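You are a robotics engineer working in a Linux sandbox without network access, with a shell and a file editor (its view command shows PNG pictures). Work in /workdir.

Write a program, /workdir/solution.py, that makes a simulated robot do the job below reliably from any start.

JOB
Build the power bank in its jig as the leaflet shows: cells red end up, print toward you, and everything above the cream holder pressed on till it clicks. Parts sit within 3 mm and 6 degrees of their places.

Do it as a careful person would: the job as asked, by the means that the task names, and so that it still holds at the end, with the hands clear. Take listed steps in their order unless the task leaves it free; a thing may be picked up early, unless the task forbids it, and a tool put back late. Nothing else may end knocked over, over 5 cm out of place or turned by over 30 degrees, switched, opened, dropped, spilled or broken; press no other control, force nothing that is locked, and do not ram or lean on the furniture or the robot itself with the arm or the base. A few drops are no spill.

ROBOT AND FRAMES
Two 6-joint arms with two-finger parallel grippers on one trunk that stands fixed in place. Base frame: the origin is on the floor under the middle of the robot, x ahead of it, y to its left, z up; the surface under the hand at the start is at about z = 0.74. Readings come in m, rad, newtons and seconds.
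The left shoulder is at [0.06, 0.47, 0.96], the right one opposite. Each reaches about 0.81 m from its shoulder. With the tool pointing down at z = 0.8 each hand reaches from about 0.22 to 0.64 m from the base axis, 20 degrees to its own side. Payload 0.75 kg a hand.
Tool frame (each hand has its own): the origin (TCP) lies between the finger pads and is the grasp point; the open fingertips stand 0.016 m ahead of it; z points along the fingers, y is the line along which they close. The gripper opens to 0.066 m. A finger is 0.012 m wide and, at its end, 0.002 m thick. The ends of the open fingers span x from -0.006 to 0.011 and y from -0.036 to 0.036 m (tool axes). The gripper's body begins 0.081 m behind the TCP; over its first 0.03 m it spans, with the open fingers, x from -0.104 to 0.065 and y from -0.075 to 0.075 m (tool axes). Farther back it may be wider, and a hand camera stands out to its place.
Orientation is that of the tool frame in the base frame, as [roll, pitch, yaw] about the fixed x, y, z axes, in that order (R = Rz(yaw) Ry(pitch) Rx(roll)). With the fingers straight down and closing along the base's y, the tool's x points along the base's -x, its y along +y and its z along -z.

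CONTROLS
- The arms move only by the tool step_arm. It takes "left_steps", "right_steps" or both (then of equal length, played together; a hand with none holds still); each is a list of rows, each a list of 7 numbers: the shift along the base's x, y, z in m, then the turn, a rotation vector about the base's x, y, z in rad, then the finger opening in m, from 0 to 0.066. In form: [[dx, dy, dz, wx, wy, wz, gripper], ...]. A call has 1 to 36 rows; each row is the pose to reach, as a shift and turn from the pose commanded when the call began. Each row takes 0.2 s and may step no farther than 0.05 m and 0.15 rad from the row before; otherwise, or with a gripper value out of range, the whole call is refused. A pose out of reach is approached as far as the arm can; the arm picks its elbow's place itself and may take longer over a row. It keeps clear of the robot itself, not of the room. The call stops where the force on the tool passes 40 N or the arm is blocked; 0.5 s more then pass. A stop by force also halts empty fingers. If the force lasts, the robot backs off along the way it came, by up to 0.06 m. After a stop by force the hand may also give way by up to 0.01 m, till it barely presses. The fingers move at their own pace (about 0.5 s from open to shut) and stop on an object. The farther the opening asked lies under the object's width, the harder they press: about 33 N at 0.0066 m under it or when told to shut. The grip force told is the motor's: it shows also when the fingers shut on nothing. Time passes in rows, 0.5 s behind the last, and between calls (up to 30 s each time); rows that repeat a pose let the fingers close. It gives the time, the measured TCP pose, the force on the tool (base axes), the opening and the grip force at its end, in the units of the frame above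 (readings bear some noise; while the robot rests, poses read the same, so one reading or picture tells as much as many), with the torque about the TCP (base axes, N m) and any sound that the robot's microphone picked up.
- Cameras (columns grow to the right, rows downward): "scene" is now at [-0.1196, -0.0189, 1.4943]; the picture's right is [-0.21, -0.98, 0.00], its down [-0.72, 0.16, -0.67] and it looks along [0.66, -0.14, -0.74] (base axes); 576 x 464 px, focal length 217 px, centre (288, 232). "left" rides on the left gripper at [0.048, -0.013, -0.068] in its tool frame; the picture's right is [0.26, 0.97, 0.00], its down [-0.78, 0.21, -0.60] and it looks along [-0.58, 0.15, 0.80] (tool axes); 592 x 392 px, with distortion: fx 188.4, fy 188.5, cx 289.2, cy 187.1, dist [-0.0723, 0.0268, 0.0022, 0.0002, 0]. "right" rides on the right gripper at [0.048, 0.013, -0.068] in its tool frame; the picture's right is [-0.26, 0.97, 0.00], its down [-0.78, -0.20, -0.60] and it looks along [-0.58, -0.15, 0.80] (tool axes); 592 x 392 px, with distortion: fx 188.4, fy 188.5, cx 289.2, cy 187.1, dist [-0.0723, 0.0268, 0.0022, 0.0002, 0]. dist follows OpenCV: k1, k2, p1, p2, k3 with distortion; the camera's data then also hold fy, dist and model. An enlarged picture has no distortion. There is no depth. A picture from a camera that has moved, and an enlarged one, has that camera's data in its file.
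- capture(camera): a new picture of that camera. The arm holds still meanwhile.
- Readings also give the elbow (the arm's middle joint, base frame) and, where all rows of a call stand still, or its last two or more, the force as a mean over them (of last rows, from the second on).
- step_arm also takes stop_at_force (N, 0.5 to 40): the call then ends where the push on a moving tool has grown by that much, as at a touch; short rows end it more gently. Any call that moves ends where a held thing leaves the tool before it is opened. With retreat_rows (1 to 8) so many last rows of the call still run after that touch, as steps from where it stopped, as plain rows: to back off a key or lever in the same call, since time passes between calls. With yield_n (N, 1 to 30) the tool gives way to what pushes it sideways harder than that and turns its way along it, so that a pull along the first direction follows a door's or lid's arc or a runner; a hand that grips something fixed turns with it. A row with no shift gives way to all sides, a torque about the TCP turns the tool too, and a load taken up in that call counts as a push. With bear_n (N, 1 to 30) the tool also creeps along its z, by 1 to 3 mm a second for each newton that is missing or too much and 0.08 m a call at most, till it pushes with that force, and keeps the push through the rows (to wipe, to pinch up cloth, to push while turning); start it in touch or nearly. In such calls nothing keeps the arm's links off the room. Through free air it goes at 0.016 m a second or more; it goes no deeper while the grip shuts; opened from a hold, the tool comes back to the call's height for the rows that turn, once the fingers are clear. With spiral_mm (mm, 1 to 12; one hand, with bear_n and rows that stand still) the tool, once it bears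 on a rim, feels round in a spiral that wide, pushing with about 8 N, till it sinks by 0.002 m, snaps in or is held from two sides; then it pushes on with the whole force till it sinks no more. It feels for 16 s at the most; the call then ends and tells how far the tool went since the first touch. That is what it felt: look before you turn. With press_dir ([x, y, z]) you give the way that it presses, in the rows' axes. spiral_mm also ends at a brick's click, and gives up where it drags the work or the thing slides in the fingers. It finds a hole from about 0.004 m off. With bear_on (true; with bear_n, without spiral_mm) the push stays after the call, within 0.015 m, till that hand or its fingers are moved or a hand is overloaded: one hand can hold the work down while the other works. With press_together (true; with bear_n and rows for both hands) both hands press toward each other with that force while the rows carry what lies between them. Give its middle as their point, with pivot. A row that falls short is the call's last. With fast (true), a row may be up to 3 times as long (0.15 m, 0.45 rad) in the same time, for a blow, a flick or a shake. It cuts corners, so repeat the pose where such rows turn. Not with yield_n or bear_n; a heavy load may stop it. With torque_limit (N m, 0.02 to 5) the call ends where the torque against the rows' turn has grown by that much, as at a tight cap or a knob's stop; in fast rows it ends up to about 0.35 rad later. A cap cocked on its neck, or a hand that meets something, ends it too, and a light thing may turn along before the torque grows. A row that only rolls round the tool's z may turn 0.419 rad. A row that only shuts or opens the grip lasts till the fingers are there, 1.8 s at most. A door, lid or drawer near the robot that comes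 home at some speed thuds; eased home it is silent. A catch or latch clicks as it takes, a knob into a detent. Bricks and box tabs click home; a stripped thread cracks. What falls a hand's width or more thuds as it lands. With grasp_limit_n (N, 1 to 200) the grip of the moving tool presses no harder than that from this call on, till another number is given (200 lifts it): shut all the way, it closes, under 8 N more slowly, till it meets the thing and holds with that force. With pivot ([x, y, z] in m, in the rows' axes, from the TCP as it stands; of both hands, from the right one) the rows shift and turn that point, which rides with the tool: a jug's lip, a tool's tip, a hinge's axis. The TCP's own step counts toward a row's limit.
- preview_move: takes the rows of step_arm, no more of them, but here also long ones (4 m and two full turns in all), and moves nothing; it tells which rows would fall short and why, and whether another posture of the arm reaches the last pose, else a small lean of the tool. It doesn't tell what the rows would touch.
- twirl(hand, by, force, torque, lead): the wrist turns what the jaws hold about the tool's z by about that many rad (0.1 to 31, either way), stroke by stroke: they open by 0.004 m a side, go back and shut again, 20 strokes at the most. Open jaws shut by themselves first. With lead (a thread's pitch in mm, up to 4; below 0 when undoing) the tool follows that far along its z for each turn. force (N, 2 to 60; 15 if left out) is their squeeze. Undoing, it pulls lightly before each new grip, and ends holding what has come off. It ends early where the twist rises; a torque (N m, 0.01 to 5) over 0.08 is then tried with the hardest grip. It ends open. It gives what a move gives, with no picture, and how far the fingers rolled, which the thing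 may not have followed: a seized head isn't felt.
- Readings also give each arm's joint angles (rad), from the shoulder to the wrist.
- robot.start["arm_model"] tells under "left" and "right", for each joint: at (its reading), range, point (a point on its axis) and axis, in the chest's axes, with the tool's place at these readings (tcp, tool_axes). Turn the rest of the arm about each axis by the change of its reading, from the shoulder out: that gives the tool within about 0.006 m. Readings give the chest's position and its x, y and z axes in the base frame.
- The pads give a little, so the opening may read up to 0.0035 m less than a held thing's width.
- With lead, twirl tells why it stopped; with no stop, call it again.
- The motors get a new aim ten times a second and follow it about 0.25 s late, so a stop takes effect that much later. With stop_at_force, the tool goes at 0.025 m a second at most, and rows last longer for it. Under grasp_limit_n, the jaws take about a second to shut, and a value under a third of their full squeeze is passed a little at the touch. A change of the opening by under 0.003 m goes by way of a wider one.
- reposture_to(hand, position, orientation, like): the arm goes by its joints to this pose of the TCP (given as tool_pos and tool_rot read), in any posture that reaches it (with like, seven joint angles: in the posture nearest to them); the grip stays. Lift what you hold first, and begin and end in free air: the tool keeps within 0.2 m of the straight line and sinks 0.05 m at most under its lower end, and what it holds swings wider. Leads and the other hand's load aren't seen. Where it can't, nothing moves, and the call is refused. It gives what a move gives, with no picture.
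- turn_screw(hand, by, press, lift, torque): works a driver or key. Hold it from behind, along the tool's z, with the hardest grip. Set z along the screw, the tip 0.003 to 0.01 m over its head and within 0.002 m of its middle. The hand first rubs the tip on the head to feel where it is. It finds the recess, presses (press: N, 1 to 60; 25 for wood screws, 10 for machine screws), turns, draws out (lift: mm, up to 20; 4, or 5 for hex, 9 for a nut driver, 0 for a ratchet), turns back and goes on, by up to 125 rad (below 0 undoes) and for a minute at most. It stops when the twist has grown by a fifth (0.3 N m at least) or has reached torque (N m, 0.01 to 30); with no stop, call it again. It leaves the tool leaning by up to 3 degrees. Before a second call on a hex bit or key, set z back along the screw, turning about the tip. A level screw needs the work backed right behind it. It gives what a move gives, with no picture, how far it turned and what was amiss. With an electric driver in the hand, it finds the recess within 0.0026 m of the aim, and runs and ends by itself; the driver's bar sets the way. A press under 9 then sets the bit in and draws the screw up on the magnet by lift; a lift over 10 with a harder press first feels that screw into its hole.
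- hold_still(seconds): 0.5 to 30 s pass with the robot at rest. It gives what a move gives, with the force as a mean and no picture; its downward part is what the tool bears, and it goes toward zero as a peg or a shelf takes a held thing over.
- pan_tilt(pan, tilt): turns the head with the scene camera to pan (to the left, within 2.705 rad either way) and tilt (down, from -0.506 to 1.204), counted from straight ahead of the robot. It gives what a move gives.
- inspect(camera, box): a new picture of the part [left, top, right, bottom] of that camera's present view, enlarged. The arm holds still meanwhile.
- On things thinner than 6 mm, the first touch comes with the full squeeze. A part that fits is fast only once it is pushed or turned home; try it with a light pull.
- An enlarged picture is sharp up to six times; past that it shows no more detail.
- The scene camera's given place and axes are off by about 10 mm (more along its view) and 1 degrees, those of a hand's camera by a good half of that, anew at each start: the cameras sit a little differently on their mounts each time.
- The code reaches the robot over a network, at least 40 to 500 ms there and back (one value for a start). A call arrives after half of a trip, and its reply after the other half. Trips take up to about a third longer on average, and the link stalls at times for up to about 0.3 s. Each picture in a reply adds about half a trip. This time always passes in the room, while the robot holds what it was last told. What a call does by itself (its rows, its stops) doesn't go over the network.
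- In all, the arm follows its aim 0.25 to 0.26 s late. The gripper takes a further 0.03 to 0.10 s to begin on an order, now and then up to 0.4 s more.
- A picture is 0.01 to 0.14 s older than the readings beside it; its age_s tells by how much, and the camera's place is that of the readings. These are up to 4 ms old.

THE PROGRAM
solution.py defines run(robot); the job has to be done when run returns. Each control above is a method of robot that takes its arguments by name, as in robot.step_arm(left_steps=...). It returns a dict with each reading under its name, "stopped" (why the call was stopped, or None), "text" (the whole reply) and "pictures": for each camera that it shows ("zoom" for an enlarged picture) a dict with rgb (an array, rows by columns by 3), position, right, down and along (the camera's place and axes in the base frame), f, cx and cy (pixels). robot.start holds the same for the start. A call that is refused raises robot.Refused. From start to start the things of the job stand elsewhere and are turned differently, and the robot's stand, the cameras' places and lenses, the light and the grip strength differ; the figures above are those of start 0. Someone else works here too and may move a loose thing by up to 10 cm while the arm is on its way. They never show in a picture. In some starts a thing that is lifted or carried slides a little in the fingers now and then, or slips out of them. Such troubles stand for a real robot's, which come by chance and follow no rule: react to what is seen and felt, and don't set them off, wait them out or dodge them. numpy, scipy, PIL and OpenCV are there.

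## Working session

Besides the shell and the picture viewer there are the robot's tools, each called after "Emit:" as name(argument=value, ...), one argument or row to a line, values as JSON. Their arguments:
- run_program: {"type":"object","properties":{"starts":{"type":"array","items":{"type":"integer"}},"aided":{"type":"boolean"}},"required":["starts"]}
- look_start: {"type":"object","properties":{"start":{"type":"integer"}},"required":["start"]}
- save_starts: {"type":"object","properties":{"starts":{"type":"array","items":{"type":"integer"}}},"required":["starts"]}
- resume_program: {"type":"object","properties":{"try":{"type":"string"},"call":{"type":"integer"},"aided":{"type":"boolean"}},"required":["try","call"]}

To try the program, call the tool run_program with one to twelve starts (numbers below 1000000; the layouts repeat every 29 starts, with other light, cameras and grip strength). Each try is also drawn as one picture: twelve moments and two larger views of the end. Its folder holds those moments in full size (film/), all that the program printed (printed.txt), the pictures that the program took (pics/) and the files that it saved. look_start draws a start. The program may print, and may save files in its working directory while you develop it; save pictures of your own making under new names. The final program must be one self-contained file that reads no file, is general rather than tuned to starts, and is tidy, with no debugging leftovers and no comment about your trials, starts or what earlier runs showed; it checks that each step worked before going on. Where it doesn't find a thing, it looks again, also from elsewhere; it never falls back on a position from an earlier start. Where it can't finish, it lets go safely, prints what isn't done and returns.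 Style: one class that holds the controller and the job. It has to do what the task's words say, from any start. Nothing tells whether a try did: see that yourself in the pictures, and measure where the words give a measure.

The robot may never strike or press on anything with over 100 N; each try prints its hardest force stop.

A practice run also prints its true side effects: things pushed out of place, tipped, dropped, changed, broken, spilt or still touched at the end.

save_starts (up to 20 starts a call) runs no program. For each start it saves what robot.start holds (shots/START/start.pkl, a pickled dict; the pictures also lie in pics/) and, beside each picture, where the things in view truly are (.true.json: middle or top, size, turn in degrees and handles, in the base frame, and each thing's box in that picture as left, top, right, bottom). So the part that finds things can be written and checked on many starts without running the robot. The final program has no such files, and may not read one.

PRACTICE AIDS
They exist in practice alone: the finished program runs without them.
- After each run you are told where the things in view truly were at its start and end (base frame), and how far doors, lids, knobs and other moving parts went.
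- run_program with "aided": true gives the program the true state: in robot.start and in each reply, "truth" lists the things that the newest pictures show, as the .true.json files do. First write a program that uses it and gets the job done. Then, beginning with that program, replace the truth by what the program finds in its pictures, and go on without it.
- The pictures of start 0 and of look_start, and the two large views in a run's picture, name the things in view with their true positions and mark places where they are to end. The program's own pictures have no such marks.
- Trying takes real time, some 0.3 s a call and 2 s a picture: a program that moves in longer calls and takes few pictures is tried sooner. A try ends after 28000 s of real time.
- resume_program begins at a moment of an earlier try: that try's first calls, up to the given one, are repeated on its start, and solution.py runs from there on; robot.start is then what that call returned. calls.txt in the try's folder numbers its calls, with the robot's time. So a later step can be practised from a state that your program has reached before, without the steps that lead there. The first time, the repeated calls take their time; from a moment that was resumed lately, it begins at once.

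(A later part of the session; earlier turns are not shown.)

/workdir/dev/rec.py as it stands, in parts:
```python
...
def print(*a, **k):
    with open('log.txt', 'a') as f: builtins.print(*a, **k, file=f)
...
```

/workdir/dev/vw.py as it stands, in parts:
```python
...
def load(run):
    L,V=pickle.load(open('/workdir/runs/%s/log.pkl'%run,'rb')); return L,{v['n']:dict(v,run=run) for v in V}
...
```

View /workdir/pics/a.png

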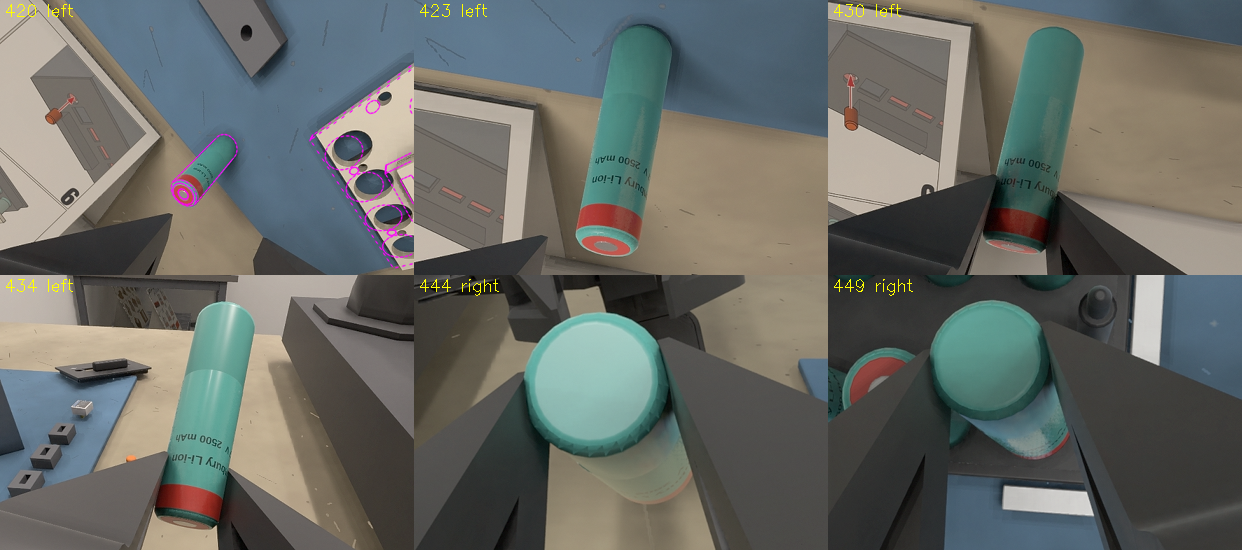

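```bash
cd /workdir/dev; cat > /tmp/fin.py <<'E'
import pickle,sys,glob
for f in sorted(glob.glob('/workdir/runs/%s_start*/log.pkl'%sys.argv[1]),key=lambda f:int(f.split('start')[1].split('/')[0])):
    L,V=pickle.load(open(f,'rb')); T=[e for e in L if 'truth' in e]
    def s(e,names): return ' | '.join('%s %g %g %g y%g t%g'%(t['name'][:6],round(-t['centre'][1]*1e3-65),round(t['centre'][0]*1e3-623),round(t['centre'][2]*1e3-748),t['yaw'],t['tilt']) for t in e['truth'] if any(k in t['name'] for k in names))
    print(f.split('start')[1][:2], s(T[0],['base']),'->',s(T[-1],['base','shell','lid']))
    if f.endswith('start1/log.pkl'): print(sorted({t['name'] for e in T for t in e['truth']}))
E
./py /tmp/fin.py 036; sed -n 1,94p ../src/c_vision.py | grep -n "^def \|^[A-Z]" ; grep -n "^def \|^[A-Z]" ../src/b_shapes.py
```

```text
0/  -> grey c 179 -29 44 y44 t0 | black  253 -247 7 y83 t8
1/  -> grey c 1 -1 48 y-91 t0 | black  1 -1 97 y-91 t0
['black case lid', 'cream cell holder', 'green charge board', 'grey case shell', 'orange button cap', 'red contact rail', 'teal battery cell', 'white charge display']
4/  -> grey c 0 -1 48 y-90 t0 | black  0 -1 99 y-90 t0
6/  -> grey c 1 -1 48 y-90 t0 | black  1 -1 97 y-90 t0
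11  -> grey c 372 -93 44 y89 t0 | black  318 84 11 y126 t0
12  -> grey c 1 0 48 y-90 t0 | black  1 0 97 y-90 t0
13  -> grey c 1 -2 48 y-90 t0 | black  1 -2 97 y-90 t0
14  -> grey c -1 -1 48 y-90 t0 | black  -1 -1 97 y-90 t0
15  -> grey c 0 -1 48 y-91 t0 | black  0 -1 97 y-91 t0
16  -> grey c 0 -1 48 y-90 t0 | black  0 -1 97 y-90 t0
17  -> grey c 276 -235 42 y64 t6 | black  365 -15 11 y63 t0
18  -> grey c 1 -1 48 y-90 t0 | black  1 -1 97 y-90 t0
3:def picture(data):
21:def project(pic, points):
27:def in_view(pic, pixels, border=2):
31:def ray_to_level(pic, pixels, z):
36:def lookup(image, pixels):
43:def edge_points(body, eye):
59:def outline(body, m, pic):
73:def edge_strength(pic, tensor, nx, ny):
82:def edge_candidates(pic, seen, reach):
6:FACES = 12
9:PAINT = dict(mat=(-0.17, 0.09, -0.38, 0.24, 0.03, 4.15, 4.9, 0.03), table=(0.07, -0.19, 0.10, -0.27, 0.025, 4.45, 5.15, 0.03),
16:COLOURS = tuple(PAINT)
17:PAINTS, RARITY = np.float32(list(PAINT.values()))[:, :-1], np.float32(list(PAINT.values()))[:, -1]
18:WONT = np.float32([2, 1.2] + [5] * (len(COLOURS) - 2))
19:MAT_COLOUR = np.float32([66, 90, 105])
20:MAY_LOOK = dict(silver=("white", "black", "grey", "cream"), white=("cream", "silver"), cream=("white",), black=("grey",), grey=("black", "silver"), slate=("black",))
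21:BRIGHT = [name not in ("mat", "table", "grey", "black", "slate", "silver") for name in COLOURS]
22:KINSHIP = np.float32([[a == b or b in MAY_LOOK.get(a, ()) for a in COLOURS] for b in COLOURS])
25:def count(length, step):
29:def samples(points, tangent, n1, n2, radius=0.0, side=0.0):
36:def line(a, b, n1, n2, radius=0.0, side=0.0):
44:def ring(x, y, z, radius, axial, radial, rounding=0.0):
51:def solid(corners, colour, rounding=0.0):
58:def around(middle, width):
62:def both_sides(near, far):
66:def spans_of(*spans):
71:def patch(x, y, z, colour, round_one=False):
76:def box(x, y, z, colour, rounding=0.0):
91:def rod(x, y, z, diameter, colour, rounding=0.0, ends=(-1, 1)):
101:def bore(x, y, z, diameter, facing=1):
105:def disc(z, diameter, colour):
110:def window(x, y, z, width, depth, facing=1, colour=None):
118:def shape(*pieces):
131:def surface(body, n):
150:def joined(*bodies):
163:def placed(*bodies):
174:def distances(points, solids, cap=25 * MM):
190:def hidden(points, eye, planes):
```

```bash
cd /workdir/src; wc -l *.py; cat a_pose.py b_shapes.py
```

```text
    83 a_pose.py
   201 b_shapes.py
     9 build.py
   206 c_vision.py
   171 c_zcolour.py
   127 d_arm.py
   174 e_parts.py
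   410 f_job.py
   194 g_plan.py
   352 h_handle.py
   180 i_survey.py
    81 j_job.py
  2188 total
"""Builds the power bank in its jig."""
from contextlib import suppress
from types import SimpleNamespace as Record

import cv2
import numpy as np
from scipy.optimize import least_squares
from scipy.spatial import ConvexHull
from scipy.spatial.transform import Rotation

MM = 1e-3
DEG = np.pi / 180
EYE = np.eye(4)
X, Y, Z = np.eye(3)


# ---------------------------------------------------------------- poses
# Poses are 4 x 4 matrices; most helpers also take stacks of them.

def unit(v):
    v = np.asarray(v, float)
    return v / np.maximum(np.linalg.norm(v, axis=-1, keepdims=True), 1e-12)


def turn(rotvec):
    rotvec = np.asarray(rotvec, float)
    return Rotation.from_rotvec(rotvec.reshape(-1, 3)).as_matrix().reshape(rotvec.shape + (3,))


def pose(rot=np.eye(3), at=(0, 0, 0)):
    rot, at = np.asarray(rot), np.asarray(at, float)
    m = np.zeros(np.broadcast_shapes(rot.shape[:-2], at.shape[:-1]) + (4, 4))
    m[..., :3, :3], m[..., :3, 3], m[..., 3, 3] = rot, at, 1
    return m


def inverse(m):
    back = np.swapaxes(m[..., :3, :3], -1, -2)
    return pose(back, -(back @ m[..., :3, 3:])[..., 0])


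def carry(m, points):
    """Points given in the frame of pose m, in the frame that m is given in."""
    at = m[..., None, :3, 3] if np.ndim(points) > 1 else m[..., :3, 3]
    return np.asarray(points) @ np.swapaxes(m[..., :3, :3], -1, -2) + at


def shifted(m, by):
    return pose(m[..., :3, :3], m[..., :3, 3] + by)


def nudged(m, step):
    """Pose m after a shift step[:3] and a turn step[3:] about its own origin."""
    return pose(turn(step[..., 3:]) @ m[..., :3, :3], m[..., :3, 3] + step[..., :3])


def offset(a, b):
    """The step with which nudged() takes pose a to pose b."""
    rot = b[..., :3, :3] @ np.swapaxes(a[..., :3, :3], -1, -2)
    rotvec = Rotation.from_matrix(rot.reshape(-1, 3, 3)).as_rotvec().reshape(rot.shape[:-1])
    return np.concatenate([b[..., :3, 3] - a[..., :3, 3], rotvec], axis=-1)


def box_corners(middle, half):
    return np.asarray(middle) + np.asarray(half) * (2 * np.mgrid[:2, :2, :2].reshape(3, -1).T - 1)


def spread(shift, angle):
    """The covariance of a pose from the standard deviations of its place and its turn."""
    return np.diag(np.square(np.r_[np.broadcast_to(shift, 3), np.broadcast_to(angle, 3)]))


def about(cover, m, centre):
    """A covariance of shifts and turns about a centre, as one about the origin of pose m."""
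    lever = np.eye(6)
    lever[:3, 3:] = np.cross(np.eye(3), m[:3, 3] - centre).T
    return lever @ cover @ lever.T


def turned(cover, rot):
    """A covariance given in the axes rot, in the axes that rot is given in."""
    both = np.kron(np.eye(2), rot)
    return both @ cover @ both.T
# ---------------------------------------------------------------- shapes
# A shape is put together from pieces, given in millimetres. Its edge samples hold a point, a
# tangent, the normals of the two faces that meet there and the radius by which the edge is rounded.
# Its solids are convex hulls, each of one colour but for some patches.

FACES = 12
# A paint's tint (log red / green, log blue / green) at its palest and its fullest, the tint's scatter,
# the least and the greatest log brightness, and how often it turns up unexpectedly.
PAINT = dict(mat=(-0.17, 0.09, -0.38, 0.24, 0.03, 4.15, 4.9, 0.03), table=(0.07, -0.19, 0.10, -0.27, 0.025, 4.45, 5.15, 0.03),
             grey=(0, -0.01, -0.05, 0.02, 0.025, 3.7, 4.7, 0.03), black=(0.02, -0.06, -0.04, 0.02, 0.025, 2.9, 4.5, 1),
             slate=(-0.10, 0.05, -0.26, 0.17, 0.03, 3.0, 4.4, 1), silver=(0.02, -0.06, -0.05, 0.03, 0.04, 4.0, 5.6, 0.3),
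             white=(0.02, -0.06, -0.05, 0.03, 0.025, 4.7, 5.7, 1), cream=(0.02, -0.11, 0.04, -0.17, 0.02, 4.85, 5.5, 1),
             teal=(-0.22, -0.08, -0.78, -0.09, 0.045, 3.7, 5.0, 1), red=(0.3, -0.07, 1.1, -0.16, 0.055, 3.7, 5.0, 1),
             green=(-0.11, -0.1, -0.85, -0.47, 0.045, 3.5, 5.1, 1), orange=(0.35, -0.35, 0.75, -1.1, 0.07, 3.6, 5.1, 1),
             gold=(0.1, -0.4, 0.2, -0.9, 0.06, 4.0, 5.5, 0.3), azure=(-0.45, 0.3, -0.8, 0.5, 0.05, 4.4, 5.2, 0.3))
COLOURS = tuple(PAINT)
PAINTS, RARITY = np.float32(list(PAINT.values()))[:, :-1], np.float32(list(PAINT.values()))[:, -1]
WONT = np.float32([2, 1.2] + [5] * (len(COLOURS) - 2))
MAT_COLOUR = np.float32([66, 90, 105])
MAY_LOOK = dict(silver=("white", "black", "grey", "cream"), white=("cream", "silver"), cream=("white",), black=("grey",), grey=("black", "silver"), slate=("black",))
BRIGHT = [name not in ("mat", "table", "grey", "black", "slate", "silver") for name in COLOURS]
KINSHIP = np.float32([[a == b or b in MAY_LOOK.get(a, ()) for a in COLOURS] for b in COLOURS])


def count(length, step):
    return max(2, int(round(length / step)))


def samples(points, tangent, n1, n2, radius=0.0, side=0.0):
    rows = np.zeros((len(points), 14))
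    rows[:, 0:3], rows[:, 3:6], rows[:, 6:9], rows[:, 9:12] = np.asarray(points) * MM, tangent, n1, n2
    rows[:, 12], rows[:, 13] = radius * MM, side
    return rows


def line(a, b, n1, n2, radius=0.0, side=0.0):
    a, b = np.array(a, float), np.array(b, float)
    length = np.linalg.norm(b - a)
    n = count(length, max(1.5, 0.35 * length ** 0.6))
    along = (np.arange(n)[:, None] + 0.5) / n
    return samples(a + along * (b - a), unit(b - a), n1, n2, radius, side)


def ring(x, y, z, radius, axial, radial, rounding=0.0):
    n = count(2 * np.pi * radius, 1.2 + 0.15 * radius)
    angle = 2 * np.pi * (np.arange(n) + 0.5) / n
    out = np.c_[np.cos(angle), np.sin(angle), np.zeros(n)]
    return samples([x, y, z] + radius * out, np.cross(Z, out), axial * Z, radial * out if radial else axial * Z, rounding)


def solid(corners, colour, rounding=0.0):
    corners = np.array(corners, float) * MM
    planes = np.unique(ConvexHull(corners).equations.round(7), axis=0)
    planes = np.vstack([planes] + [planes[:1]] * (FACES - len(planes)))
    return Record(corners=corners, planes=planes, colour=colour, inset=(0.1 + 0.35 * rounding) * MM)


def around(middle, width):
    return middle - width / 2, middle + width / 2


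def both_sides(near, far):
    return (near, far), (-far, -near)


def spans_of(*spans):
    """Spans as pairs of ends; a single number is a width about 0."""
    return np.array([around(0, s) if np.isscalar(s) else s for s in spans], float)


def patch(x, y, z, colour, round_one=False):
    """A stretch of the surface that has another colour, or none because it is a hole."""
    return [Record(spans=spans_of(x, y, z) * MM, colour=colour, order=2 if round_one else np.inf)]


def box(x, y, z, colour, rounding=0.0):
    spans, edges = spans_of(x, y, z), []
    for axis in range(3):
        i, j = (axis + 1) % 3, (axis + 2) % 3
        for si in (-1, 1):
            for sj in (-1, 1):
                ends = np.zeros((2, 3))
                ends[:, axis] = spans[axis] + [rounding, -rounding]
                ends[:, i] = spans[i, max(si, 0)] - si * rounding
                ends[:, j] = spans[j, max(sj, 0)] - sj * rounding
                edges.append(line(*ends, si * np.eye(3)[i], sj * np.eye(3)[j], rounding))
    corners = [(a, b, c) for a in spans[0] for b in spans[1] for c in spans[2]]
    return edges + [solid(corners, colour, rounding)]


def rod(x, y, z, diameter, colour, rounding=0.0, ends=(-1, 1)):
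    """An upright cylinder; ends tells which of its rims make an edge."""
    r = diameter / 2
    low, high = z[0] + rounding, z[1] - rounding
    parts = [line((x, y, low), (x, y, high), 0, 0, r, side) for side in (-1, 1)]
    parts += [ring(x, y, high if end > 0 else low, r - rounding, end, 1, rounding) for end in ends]
    angle = np.arange(10) * np.pi / 5
    return parts + [solid([(x + r * np.cos(a), y + r * np.sin(a), h) for a in angle for h in z], colour, rounding)]


def bore(x, y, z, diameter, facing=1):
    return [ring(x, y, z, diameter / 2, facing, -1)] + patch(around(x, diameter), around(y, diameter), around(z, 0.6), None, True)


def disc(z, diameter, colour):
    """A round patch of colour on a top face."""
    return [ring(0, 0, z, diameter / 2, 1, 0)] + patch(diameter, diameter, around(z, 0.6), colour, True)


def window(x, y, z, width, depth, facing=1, colour=None):
    """A square opening, or a patch of colour, in a level face."""
    w, d = width / 2, depth / 2
    return ([line((x - w, y + s * d, z), (x + w, y + s * d, z), facing * Z, -s * Y) for s in (-1, 1)]
            + [line((x + s * w, y - d, z), (x + s * w, y + d, z), facing * Z, -s * X) for s in (-1, 1)]
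            + patch(around(x, width), around(y, depth), around(z, 0.8), colour))


def shape(*pieces):
    items = [item for piece in pieces for item in piece]
    solids, patches = ([item for item in items if hasattr(item, key)] for key in ("planes", "spans"))
    edges = [item for item in items if isinstance(item, np.ndarray)]
    planes = np.array([s.planes for s in solids])
    inner = planes.copy()
    inner[..., 3] += np.array([[s.inset] for s in solids])
    corners = np.array([np.resize(s.corners, (2 * FACES, 3)) for s in solids])
    low, high = corners.min((0, 1)), corners.max((0, 1))
    return Record(edges=np.vstack([np.zeros((0, 14))] + edges), solids=solids, patches=patches, planes=planes, inner=inner,
                  corners=corners, middle=(low + high) / 2, size=high - low)


def surface(body, n):
    """About n points spread over a shape's surface, with their normals and colours and the area that each stands for."""
    hulls = [ConvexHull(s.corners) for s in body.solids]
    triangles = np.vstack([hull.points[hull.simplices] for hull in hulls])
    normals = np.vstack([hull.equations[:, :3] for hull in hulls])
    colours = np.array([s.colour for s, hull in zip(body.solids, hulls) for _ in hull.simplices], object)
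    areas = np.cumsum(np.linalg.norm(np.cross(*np.moveaxis(triangles[:, 1:] - triangles[:, :1], 1, 0)), axis=1) / 2)
    which = np.searchsorted(areas, (np.arange(n) + 0.5) / n * areas[-1])
    shares = np.outer(np.arange(n), [0.7548776662, 0.5698402910]) % 1
    shares = np.where(shares.sum(1, keepdims=True) > 1, 1 - shares, shares)
    points = (np.c_[1 - shares.sum(1), shares][:, None] @ triangles[which])[:, 0]
    normals, colours = normals[which], colours[which]
    for each in body.patches:
        where = np.abs(points - each.spans.mean(1)) / np.ptp(each.spans, axis=1) * 2
        colours[(np.linalg.norm(where[:, :2], each.order, axis=1) < 1) & (where[:, 2] < 1)] = each.colour
    keep = (distances(points + 0.2 * MM * normals, placed((body, EYE))) > 0) & colours.astype(bool)
    return Record(points=points[keep], normals=normals[keep], colours=np.array([COLOURS.index(c) for c in colours[keep]]), area=areas[-1] / n)


def joined(*bodies):
    """One shape out of some (shape, pose) pairs."""
    edges, solids = [], []
    for body, m in bodies:
        rows = body.edges.copy()
        rows[:, :12] = (rows[:, :12].reshape(-1, 3) @ m[:3, :3].T).reshape(-1, 12)
        rows[:, :3] += m[:3, 3]
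        edges.append(rows)
        solids += [Record(corners=carry(m, s.corners), planes=planes, colour=s.colour, inset=s.inset)
                   for s, planes in zip(body.solids, placed((body, m)).planes)]
    return shape(edges, solids)


def placed(*bodies):
    """The solids of some (shape, pose) pairs, with the boxes that bound them."""
    planes, corners = [np.zeros((0, FACES, 4))], [np.zeros((0, 2 * FACES, 3))]
    for body, m in bodies:
        normals = body.planes[..., :3] @ m[:3, :3].T
        planes.append(np.dstack([normals, body.planes[..., 3] - normals @ m[:3, 3]]))
        corners.append(carry(m, body.corners))
    corners = np.vstack(corners)
    return Record(planes=np.vstack(planes), low=corners.min(1), high=corners.max(1))


def distances(points, solids, cap=25 * MM):
    """How far each point is at least from the solids (negative inside), up to cap."""
    flat = points.reshape(-1, 3).astype(np.float32)
    out = np.full(len(flat), cap, np.float32)
    order = np.flatnonzero(flat[:, 2] < solids.high[:, 2].max(initial=-1) + cap)
    order = order[np.argsort(flat[order, 0])]
    x, y, z = columns = np.ascontiguousarray(flat[order].T)
    for planes, low, high in zip(solids.planes.astype(np.float32), solids.low - cap, solids.high + cap):
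        span = slice(*np.searchsorted(x, np.float32([low[0], high[0]])))
        near = span.start + np.flatnonzero((y[span] > low[1]) & (y[span] < high[1]) & (z[span] > low[2]) & (z[span] < high[2]))
        if len(near):
            depth = (planes[:, :3] @ columns[:, near] + planes[:, 3:]).max(0)
            out[order[near]] = np.minimum(out[order[near]], depth)
    return out.reshape(points.shape[:-1])


def hidden(points, eye, planes):
    """Which points have one of these convex solids between them and the eye."""
    if not len(planes) or not len(points):
        return np.zeros(len(points), bool)
    flat = planes.reshape(-1, 4).astype(np.float32)
    near = (flat[:, :3] @ points.T.astype(np.float32) + flat[:, 3:]).reshape(len(planes), FACES, -1)
    far = (flat[:, :3] @ eye.astype(np.float32) + flat[:, 3]).reshape(len(planes), FACES, 1)
    with np.errstate(divide="ignore", invalid="ignore"):
        cut = near / (near - far)
    enter = np.where(near > 0, np.where(far > 0, 2, cut), 0).max(1)
    leave = np.where((near <= 0) & (far > 0), cut, 1).min(1)
    return (enter < leave).any(0)
```

```bash
cd /workdir/src; cat c_vision.py c_zcolour.py
```

```text
# ---------------------------------------------------------------- pictures

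def picture(data):
    """A reply's picture without distortion, with its camera's pose as told and its edge strengths."""
    rgb = np.ascontiguousarray(data["rgb"], np.uint8)
    f, cx, cy = data["f"], data["cx"], data["cy"]
    if "dist" in data:
        lens = np.array([[f, 0, cx], [0, data.get("fy", f), cy], [0, 0, 1]])
        rgb = cv2.undistort(rgb, lens, np.array(data["dist"]), None, np.array([[f, 0, cx], [0, f, cy], [0, 0, 1]]))
    axes = Rotation.from_matrix(np.column_stack([data["right"], data["down"], data["along"]])).as_matrix()
    smooth = cv2.GaussianBlur(rgb.astype(np.float32), (0, 0), 0.8)
    gx, gy = cv2.Scharr(smooth, -1, 1, 0) / 32, cv2.Scharr(smooth, -1, 0, 1) / 32
    level = cv2.GaussianBlur(smooth.mean(2), (0, 0), 5)
    tensor = np.dstack([(gx * gx).mean(2), (gx * gy).mean(2), (gy * gy).mean(2), level])
    grain = float(np.sqrt(np.median(tensor[::3, ::3, 0] + tensor[::3, ::3, 2])))
    return Record(rgb=rgb, smooth=smooth, tensor=tensor, grain=grain, f=f, centre=np.array([cx, cy]),
                  size=np.array(rgb.shape[1::-1]), pose=pose(axes, data["position"]), cover=np.zeros((6, 6)),
                  blockers=np.zeros((0, FACES, 4)), maps={}, gain=np.ones(3, np.float32), expected=np.zeros(rgb.shape[:2], np.uint16))


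def project(pic, points):
    local = (np.asarray(points) - pic.pose[:3, 3]) @ pic.pose[:3, :3]
    depth = np.maximum(local[..., 2], 1e-3)
    return pic.centre + pic.f * local[..., :2] / depth[..., None], depth


def in_view(pic, pixels, border=2):
    return ((pixels > border) & (pixels < pic.size - 1 - border)).all(-1)


def ray_to_level(pic, pixels, z):
    ways = np.insert((np.asarray(pixels) - pic.centre) / pic.f, 2, 1, axis=-1) @ pic.pose[:3, :3].T
    return pic.pose[:3, 3] + ways * ((z - pic.pose[2, 3]) / np.minimum(ways[..., 2], -1e-3))[..., None]


def lookup(image, pixels):
    pixels = pixels.astype(np.float32)
    grid = pixels.reshape(len(pixels), -1, 2)
    values = cv2.remap(image, grid[..., 0], grid[..., 1], cv2.INTER_LINEAR, borderMode=cv2.BORDER_REPLICATE)
    return values.reshape(pixels.shape[:-1] + image.shape[2:])


def edge_points(body, eye):
    """Where a shape's edge samples appear from an eye in its own frame, and which of them face it."""
    e = body.edges
    core, tangent, n1, n2, radius, side = e[:, :3], e[:, 3:6], e[:, 6:9], e[:, 9:12], e[:, 12:13], e[:, 13]
    sight = unit(eye - core)
    a, b = (n1 * sight).sum(1), (n2 * sight).sum(1)
    across = np.cross(tangent, sight)
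    sine = np.linalg.norm(across, axis=1)
    across = unit(across)
    across *= np.where(side != 0, side, np.sign((across * (n1 + n2)).sum(1)))[:, None]
    rim = (side != 0) | (a * b < 0)
    out = np.where(rim[:, None], across, unit(n1 + n2))
    shown = ((side != 0) | (np.maximum(a, b) > 0.08)) & (sine > 0.2)
    return core + radius * out, out, shown, rim


def outline(body, m, pic):
    """The edge samples of a shape at pose m that the picture shows."""
    eye = carry(inverse(m), pic.pose[:3, 3])
    local, out, shown, rim = edge_points(body, eye)
    points = carry(m, local)
    pixels, depth = project(pic, points)
    index = np.flatnonzero(shown & in_view(pic, pixels) & (depth > 0.015))
    index = index[~hidden(local[index] + 0.1 * MM * out[index], eye, body.inner)]
    index = index[~hidden(points[index], pic.pose[:3, 3], pic.blockers)]
    along = unit(project(pic, carry(m, local[index] + MM * body.edges[index, 3:6]))[0] - pixels[index])
    return Record(index=index, local=local[index], points=points[index], pixels=pixels[index], depth=depth[index],
                  normals=np.c_[-along[:, 1], along[:, 0]], rim=rim[index])


def edge_strength(pic, tensor, nx, ny):
    """The gradient along a direction, and how surely (0 to 1) that is an edge."""
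    xx, xy, yy, level = np.moveaxis(tensor, -1, 0)
    along = np.maximum(nx * nx * xx + 2 * nx * ny * xy + ny * ny * yy, 0)
    clean = np.sqrt(np.maximum(along - 2.5 * np.maximum(xx + yy - along, 0), 0))
    excess = np.maximum(clean - 1.2 * pic.grain, 0)
    return np.sqrt(along), excess / (excess + 0.8 + 0.02 * level)


def edge_candidates(pic, seen, reach):
    """For each sample, the offsets along its normal at which the picture has an edge, and their weights."""
    steps = np.arange(-reach - 1, reach + 2)
    normal = seen.normals[:, None]
    spots = seen.pixels[:, None] + steps[:, None] * normal
    aside = 1.3 * normal[..., ::-1] * [1, -1]
    tensor = sum(lookup(pic.tensor, spots + s * aside) for s in (-1, 0, 1)) / 3
    slope, sure = edge_strength(pic, tensor, normal[..., 0], normal[..., 1])
    before, middle, after = slope[:, :-2], slope[:, 1:-1], slope[:, 2:]
    peak = (middle >= before) & (middle > after) & in_view(pic, spots[:, 1:-1])
    fine = np.clip(0.5 * (after - before) / np.maximum(2 * middle - before - after, 1e-6), -0.5, 0.5)
    return steps[1:-1] + fine, np.where(peak, sure[:, 1:-1], 0)


def nearest_edges(offsets, weights, expected, width):
    score = weights ** 2 / (1 + ((offsets - expected[:, None]) / width) ** 2)
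    rows, best = np.arange(len(score)), score.argmax(1)
    return offsets[rows, best], weights[rows, best]


def illusion(body, m, pic):
    """The covariance by which a shape may seem to be off: the camera's pose and the shape's size are not exact."""
    sight = np.r_[(carry(m, body.middle) - pic.pose[:3, 3]) * 0.12 * MM / np.median(body.size), 0, 0, 0]
    return about(pic.cover, m, np.zeros(3)) + np.outer(sight, sight)


def fit(body, start, pic, cover, slack=3 * MM, anchor=None):
    """Refines a shape's pose until its edges lie on those of the picture.

    cover is the covariance of the anchor pose (the start, if none is given); slack is how far off
    the start may be. The result holds the pose as it seems, and what follows for the true pose."""
    anchor = start if anchor is None else anchor
    m, prior = start, np.linalg.inv(cover + illusion(body, anchor, pic))
    for reach in (slack, slack / 2, min(slack / 4, 0.6 * MM)):
        seen = outline(body, m, pic)
        if len(seen.index) < 6:
            return Record(pose=anchor, seems=anchor, match=0.0, cover=cover, seen=0)
        pixels = max(reach * pic.f / np.median(seen.depth), 1.6)
        candidates = edge_candidates(pic, seen, int(min(1.5 * pixels + 2, 45)))
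        for narrow in (1.0, 0.7, 0.5, 0.4):
            points = carry(m, seen.local)
            now, depth = project(pic, points)
            moved = ((now - seen.pixels) * seen.normals).sum(1)
            width = max(narrow * pixels, 0.8)
            found, sure = nearest_edges(*candidates, moved, width)
            miss = found - moved
            slant = ((now - pic.centre) / pic.f * seen.normals).sum(1)
            pull = np.c_[seen.normals, -slant] @ pic.pose[:3, :3].T * (pic.f / depth)[:, None]
            rows = np.c_[pull, np.cross(points - m[:3, 3], pull)]
            noise = 0.5 ** 2 + (0.12 * MM * pic.f / depth) ** 2
            weight = sure * np.where(seen.rim, 1, 0.5) / (1 + (miss / width) ** 2) ** 2 / noise / max(1, len(miss) / 60)
            information = prior + rows.T @ (rows * weight[:, None])
            m = nudged(m, np.linalg.solve(information, prior @ offset(m, anchor) + rows.T @ (weight * miss)))
    share = cover @ prior
    return Record(pose=nudged(anchor, share @ offset(anchor, m)), seems=m, seen=len(miss),
                  match=float(np.mean(np.minimum(2 * sure, 1) * np.exp(-0.125 * miss ** 2 / noise))),
                  cover=cover - share @ cover + share @ np.linalg.inv(information) @ share.T)


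def edge_maps(pic, shrink):
    """Edge sureness in eight directions, at 1 / shrink of the picture's size."""
    if not pic.maps:
        angles = np.arange(8, dtype=np.float32) * np.float32(np.pi / 8)
        pic.maps[1] = [edge_strength(pic, pic.tensor, np.cos(a), np.sin(a))[1] for a in angles]
    if shrink not in pic.maps:
        kernel = np.ones((shrink | 1, shrink | 1), np.uint8)
        maps = np.array([cv2.blur(cv2.dilate(m, kernel), kernel.shape)[::shrink, ::shrink] for m in pic.maps[1]])
        pic.maps[shrink] = np.pad(maps, ((0, 0), (1, 1), (1, 1)), constant_values=0.2)
    return pic.maps[shrink]


def search(body, start, pic, cover, tries=1500):
    """Poses, best first, whose edges match the picture; cover is the covariance of the start's error."""
    seen = outline(body, start, pic)
    if len(seen.index) < 6:
        return [start]
    every = slice(None, None, max(1, len(seen.index) // 110))
    points, normals = seen.points[every], seen.normals[every]
    way = np.round(np.arctan2(normals[:, 1], normals[:, 0]) * 8 / np.pi).astype(int) % 8
    values, vectors = np.linalg.eigh(cover)
    root = vectors * np.sqrt(np.maximum(values, 0))
    random = np.random.default_rng(0)
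    arms = ((points - start[:3, 3]) @ pic.pose[:3, :3]).astype(np.float32)
    origin = (start[:3, 3] - pic.pose[:3, 3]) @ pic.pose[:3, :3]

    def pixels_after(draws):
        steps = (draws @ root.T).reshape(-1, 2, 3) @ pic.pose[:3, :3]
        local = turn(steps[:, 1]).astype(np.float32) @ arms.T + (origin + steps[:, 0]).astype(np.float32)[..., None]
        return local[:, :2] / np.maximum(local[:, 2:], 1e-3) * np.float32(pic.f) + pic.centre.astype(np.float32)[:, None]

    blur = np.sqrt(np.median(np.square(pixels_after(np.eye(6)) - seen.pixels[every].T).sum((0, 1))))
    best, scale = np.zeros((1, 6)), 1.2
    for _ in range(4):
        shrink = int(min((2, 3, 5, 8), key=lambda s: abs(s - blur * scale / 4)))
        draws = np.vstack([best, best[random.integers(len(best), size=tries)] + scale * random.normal(size=(tries, 6))])
        maps = edge_maps(pic, shrink)
        col, row = np.moveaxis((pixels_after(draws) / shrink + 1.5).astype(np.int32), 1, 0)
        score = maps[way, np.clip(row, 0, maps.shape[1] - 1), np.clip(col, 0, maps.shape[2] - 1)].mean(1)
        best = draws[np.argsort(0.003 * np.square(draws).sum(1) - score)[:25]]
        if blur * scale < 4:
            break
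        scale, tries = 0.4 * scale, max(tries // 2, 400)
    spots, kept = pixels_after(best), []
    for i in range(len(best)):
        if all(np.abs(spots[i] - spots[k]).mean() > 2.5 for k in kept):
            kept.append(i)
    return [nudged(start, root @ best[i]) for i in kept[:3]]


def locate(body, start, pic, cover, tries=1500):
    """Searches about the start for the shape in the picture and fits it there."""
    slack = 5 * min(np.linalg.norm(carry(start, body.middle) - pic.pose[:3, 3]), 0.3) / pic.f
    guesses = search(body, start, pic, cover + illusion(body, start, pic), tries)
    return max((fit(body, m, pic, cover, slack, start) for m in guesses), key=lambda found: found.match)


def track(body, start, pic, cover, *doubts):
    """Like locate, but while the shape is not plainly there, it looks farther afield by these shifts and turns."""
    best = locate(body, start, pic, cover)
    for doubt in doubts:
        if best.match < 0.62:
            found = locate(body, start, pic, cover + about(spread(*doubt), start, carry(start, body.middle)), 8000)
            if found.match > max(best.match + 0.1, 0.55) and found.seen > 0.6 * best.seen:
                best = found
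    return best
# ---------------------------------------------------------------- colours

def likeness(rgb):
    """How likely each paint is to look like these white-balanced colours."""
    logs = np.log(rgb + 8)[..., None, :]
    tint, light = logs[..., ::2] - logs[..., 1:2], logs.mean(-1)
    pale, full, width, dark, bright = PAINTS[:, :2], PAINTS[:, 2:4], *PAINTS[:, 4:].T
    length = np.linalg.norm(full - pale, axis=1)
    along = np.clip(((tint - pale) * (full - pale)).sum(-1) / length ** 2, 0, 1)
    off = np.square(tint - pale - along[..., None] * (full - pale)).sum(-1) / width ** 2 + np.square((light - np.clip(light, dark, bright)) / 0.1)
    return (1 + off / 8) ** -5 / (2.5 * width * (length + 2.5 * width) * (bright - dark + 0.25))


def expect(pic, body, m, anything=False):
    """Marks the colours that a known shape gives to the picture."""
    extra = {each.colour for each in body.patches} - {None}
    for piece, corners in zip(body.solids, carry(m, body.corners)):
        depth = (corners - pic.pose[:3, 3]) @ pic.pose[:3, 2] - 0.01
        front, behind = corners[depth > 0], corners[depth <= 0]
        if len(front):
            share = depth[depth > 0, None] / (depth[depth > 0, None] - depth[depth <= 0])
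            cuts = front[:, None] + share[..., None] * (behind - front[:, None])
            pixels = project(pic, np.vstack([front, cuts.reshape(-1, 3)]))[0]
            names = COLOURS if anything else {piece.colour} | extra
            names = set(names).union(*[MAY_LOOK.get(name, ()) for name in names])
            hull = cv2.convexHull(pixels.astype(np.int32))
            mask = cv2.polylines(cv2.fillConvexPoly(np.zeros_like(pic.expected), hull, 1), [hull], True, 1, 5)
            pic.expected |= mask * np.uint16(sum(1 << COLOURS.index(name) for name in names))


def evidence(pic, pixels, like=None):
    """For each paint, from 1 where a pixel shows it unexpectedly to below 0 where it shows the bare mat or table."""
    like = likeness(lookup(pic.smooth, pixels) * pic.gain) if like is None else like
    col, row = np.moveaxis(np.clip(pixels.round().astype(int), 0, pic.size - 1), -1, 0)
    known = (pic.expected[row, col][..., None] >> np.arange(len(COLOURS), dtype=np.uint16)) & 1
    share = like * np.where(known, WONT, RARITY)
    share /= share.sum(-1, keepdims=True) + 0.15
    return (np.minimum((share * (1 - known)) @ KINSHIP, 1) - 0.6 * share[..., :2].sum(-1, keepdims=True)) * in_view(pic, pixels, 0)[..., None]


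def showing(part, m, pic, blocked=True):
    """The pixels and colours of the part's surface in a picture, and the share of its usual size that each stands for."""
    skin, eye = part.skin, carry(inverse(m), pic.pose[:3, 3])
    facing = (unit(eye - skin.points) * skin.normals).sum(1)
    index = np.flatnonzero(facing > 0.1)
    index = index[~hidden(skin.points[index] + 0.2 * MM * skin.normals[index], eye, part.shape.inner)]
    if blocked:
        index = index[~hidden(carry(m, skin.points[index]), pic.pose[:3, 3], pic.blockers)]
    return project(pic, carry(m, skin.points[index]))[0], skin.colours[index], facing[index] * 4 / len(skin.points)


def agreement(part, m, pic):
    """How well the picture's colours bear out the part at this pose (about 1 at best), and how much of it is in view."""
    pixels, colours, shares = showing(part, m, pic)
    if not len(shares):
        return 0.0, 0.0
    return float(evidence(pic, pixels)[np.arange(len(shares)), colours] @ shares), float(in_view(pic, pixels) @ shares)


def halo(part, m, pic):
    """The share of the picture just outside the part's outline that shows some bright thing not accounted for."""
    pixels, depth = project(pic, carry(m, part.points))
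    hull = cv2.convexHull(pixels.astype(np.float32))[:, 0]
    ends = np.vstack([hull, hull[:1]])
    lengths = np.r_[0, np.cumsum(np.linalg.norm(np.diff(ends, axis=0), axis=1))]
    rim = np.transpose([np.interp(np.arange(60) / 60 * lengths[-1], lengths, column) for column in ends.T])
    outward = unit((np.roll(rim, -1, 0) - np.roll(rim, 1, 0))[:, ::-1] * [1, -1])
    return float(np.maximum(evidence(pic, rim + outward * (2 + 1.5 * MM * pic.f / depth.mean()))[:, BRIGHT].max(1), 0).mean())


def ground(points):
    """The height of the mat or the table under each point."""
    mat = MAT.corners[0, :, :2]
    return TABLE * ((points[..., :2] < mat.min(0)) | (points[..., :2] > mat.max(0))).any(-1)


def laid(part, attitudes, pic, pixels):
    """The part lying in these attitudes with its middle at these pixels."""
    points = carry(attitudes, part.points) - carry(attitudes, part.middle)[:, None]
    middles = ray_to_level(pic, pixels, TABLE / 2 - points[..., 2].min(1))
    for _ in range(2):
        middles = ray_to_level(pic, pixels, (ground(middles[:, None] + points) - points[..., 2]).max(1))
    return shifted(attitudes, middles - carry(attitudes, part.middle))


def apart(part, a, b):
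    """The least angle between two poses of a part, given that it looks alike after its turns."""
    return np.arccos(np.clip((((a @ part.turns)[..., :3, :3] * b[..., None, :3, :3]).sum((-1, -2)).max(-1) - 1) / 2, -1, 1))


def blob(grid, colour, size, tried):
    """The strongest patch of a colour and size in a picture's grid, away from the places already tried."""
    pic = grid.pic
    sharp = pic.f / np.median(project(pic, grid.spots[::20, ::20])[1])
    shown = np.maximum(evidence(pic, grid.pixels, grid.like)[..., COLOURS.index(colour)], 0) * grid.near
    blur = cv2.GaussianBlur(shown, (0, 0), 0.1 * size * sharp, borderType=cv2.BORDER_CONSTANT)
    for spot in tried:
        blur[np.linalg.norm(grid.spots - spot, axis=2) < 0.5 * size + 0.01] = 0
    at = np.unravel_index(blur.argmax(), blur.shape)
    return blur[at], pic, grid.pixels[at], grid.spots[at]


def guesses(part, pic, pixel, most):
    """Poses of the part, all unlike, that fit the colours about a pixel best."""
    poses = laid(part, part.attitudes, pic, pixel)
    step = part.size.max() / 24 * pic.f / project(pic, poses[0, :3, 3])[1]
    fine = np.moveaxis(np.mgrid[-62:62, -62:62][::-1], 0, -1) / 2 + 0.25
    maps = evidence(pic, pixel + step * fine).reshape(62, 2, 62, 2, -1).mean((1, 3))
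    shifts = np.mgrid[-10:11, -10:11].reshape(2, -1).T
    scores, best = np.zeros(len(poses)), np.zeros((len(poses), 2))
    for i, m in enumerate(poses):
        pixels, colours, shares = showing(part, m, pic, False)
        col, row = np.clip(((pixels - pixel) / step + 31).astype(int), 10, 51).T
        table = shares @ maps.take(((row * 62 + col) * len(COLOURS) + colours)[:, None] + shifts @ [1, 62] * len(COLOURS))
        scores[i], best[i] = table.max(), shifts[table.argmax()]
    poses, kept = laid(part, part.attitudes, pic, pixel + step * best), []
    for i in np.argsort(-scores):
        if len(kept) < most and scores[i] > max(0.5 * scores.max(), 0.1) and (apart(part, poses[i], poses[kept]) > 20 * DEG).all():
            kept.append(i)
    return poses[kept]


def judge(part, m, pics, cover):
    """Fits a rough pose to some pictures in turn, and scores it by their edges and colours."""
    scores, weights = [0], [0.02]
    cover = about(cover, m, carry(m, part.middle))
    for pic in pics:
        found = locate(part.shape, m, pic, cover, 500)
        colour, seen = agreement(part, found.seems, pic)
        if seen > 0.15 and found.seen:
            weights.append(min(seen, 0.6) * (1 if pic.name == "scene" else 2))
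            scores.append(found.match + colour / max(seen, 0.6) ** 0.5 - halo(part, found.seems, pic))
            if found.match > 0.4:
                m, cover = found.pose, found.cover + spread(0.3 * MM, 0.01)
    score = np.average(scores, weights=weights) - 0.3 * (part.name == "board" and m[2, 2] < 0)
    return Record(part=part, pose=m, cover=cover, score=score, seen=sum(weights), mishaps=0, seated=False, faced=False)


def identify(part, pics, pixel):
    """The part's best pose at a pixel of the first picture."""
    cover = spread([0.04 * part.size.max() + MM] * 2 + [3 * MM], [0.08, 0.08, 0.1])
    options = [judge(part, m, pics, cover) for m in guesses(part, pics[0], pixel, 6 if pics[0].name == "scene" else 12)]
    best = max(options, key=lambda option: option.score, default=Record(part=part, score=-np.inf))
    if options and len(part.turns) == 1:
        options.append(judge(part, best.pose @ HALF_TURN, pics, spread(MM, 0.03)))
    return max(options, key=lambda option: option.score, default=best)


def face_colours(pic, m, points, normal):
    """The colours at points of a face of something at pose m, if the picture shows them well."""
    points, eye = carry(m, points), pic.pose[:3, 3]
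    pixels = project(pic, points)[0]
    seen = in_view(pic, pixels) & (unit(eye - points) @ m[:3, :3] @ normal > 0.3) & ~hidden(points, eye, pic.blockers)
    return lookup(pic.smooth, pixels[seen]) + 8 if seen.mean() > 0.6 else None


def faces_right(part, m, pic):
    """Whether the shell's print, the display's stripe or the button's socket is where pose m has it; None if the picture doesn't tell."""
    if part is DISPLAY:
        both = [face_colours(pic, each, STRIPE, Z) for each in (m, m @ HALF_TURN)]
        blues = [np.median(np.log(colours[:, 2] / colours[:, 0])) for colours in both if colours is not None]
        print("   blues", np.round(blues, 2))  #D
        return blues[0] > blues[1] if len(blues) == 2 and np.ptp(blues) > 0.25 else None
    for each in (m, m @ part.twin):
        colours = face_colours(pic, each, *((PRINT, -Y) if part is SHELL else (BUTTON_END, Z)))
        if colours is not None:
            light = np.log(colours.mean(1))
            contrast = np.percentile(np.abs(light[3:] - light[:-3]), 85)
            print("   contrast %.3f" % contrast, pic.n)  #D
            return (contrast > 0.1) == ((each is m) == (part is SHELL))
    return None
```

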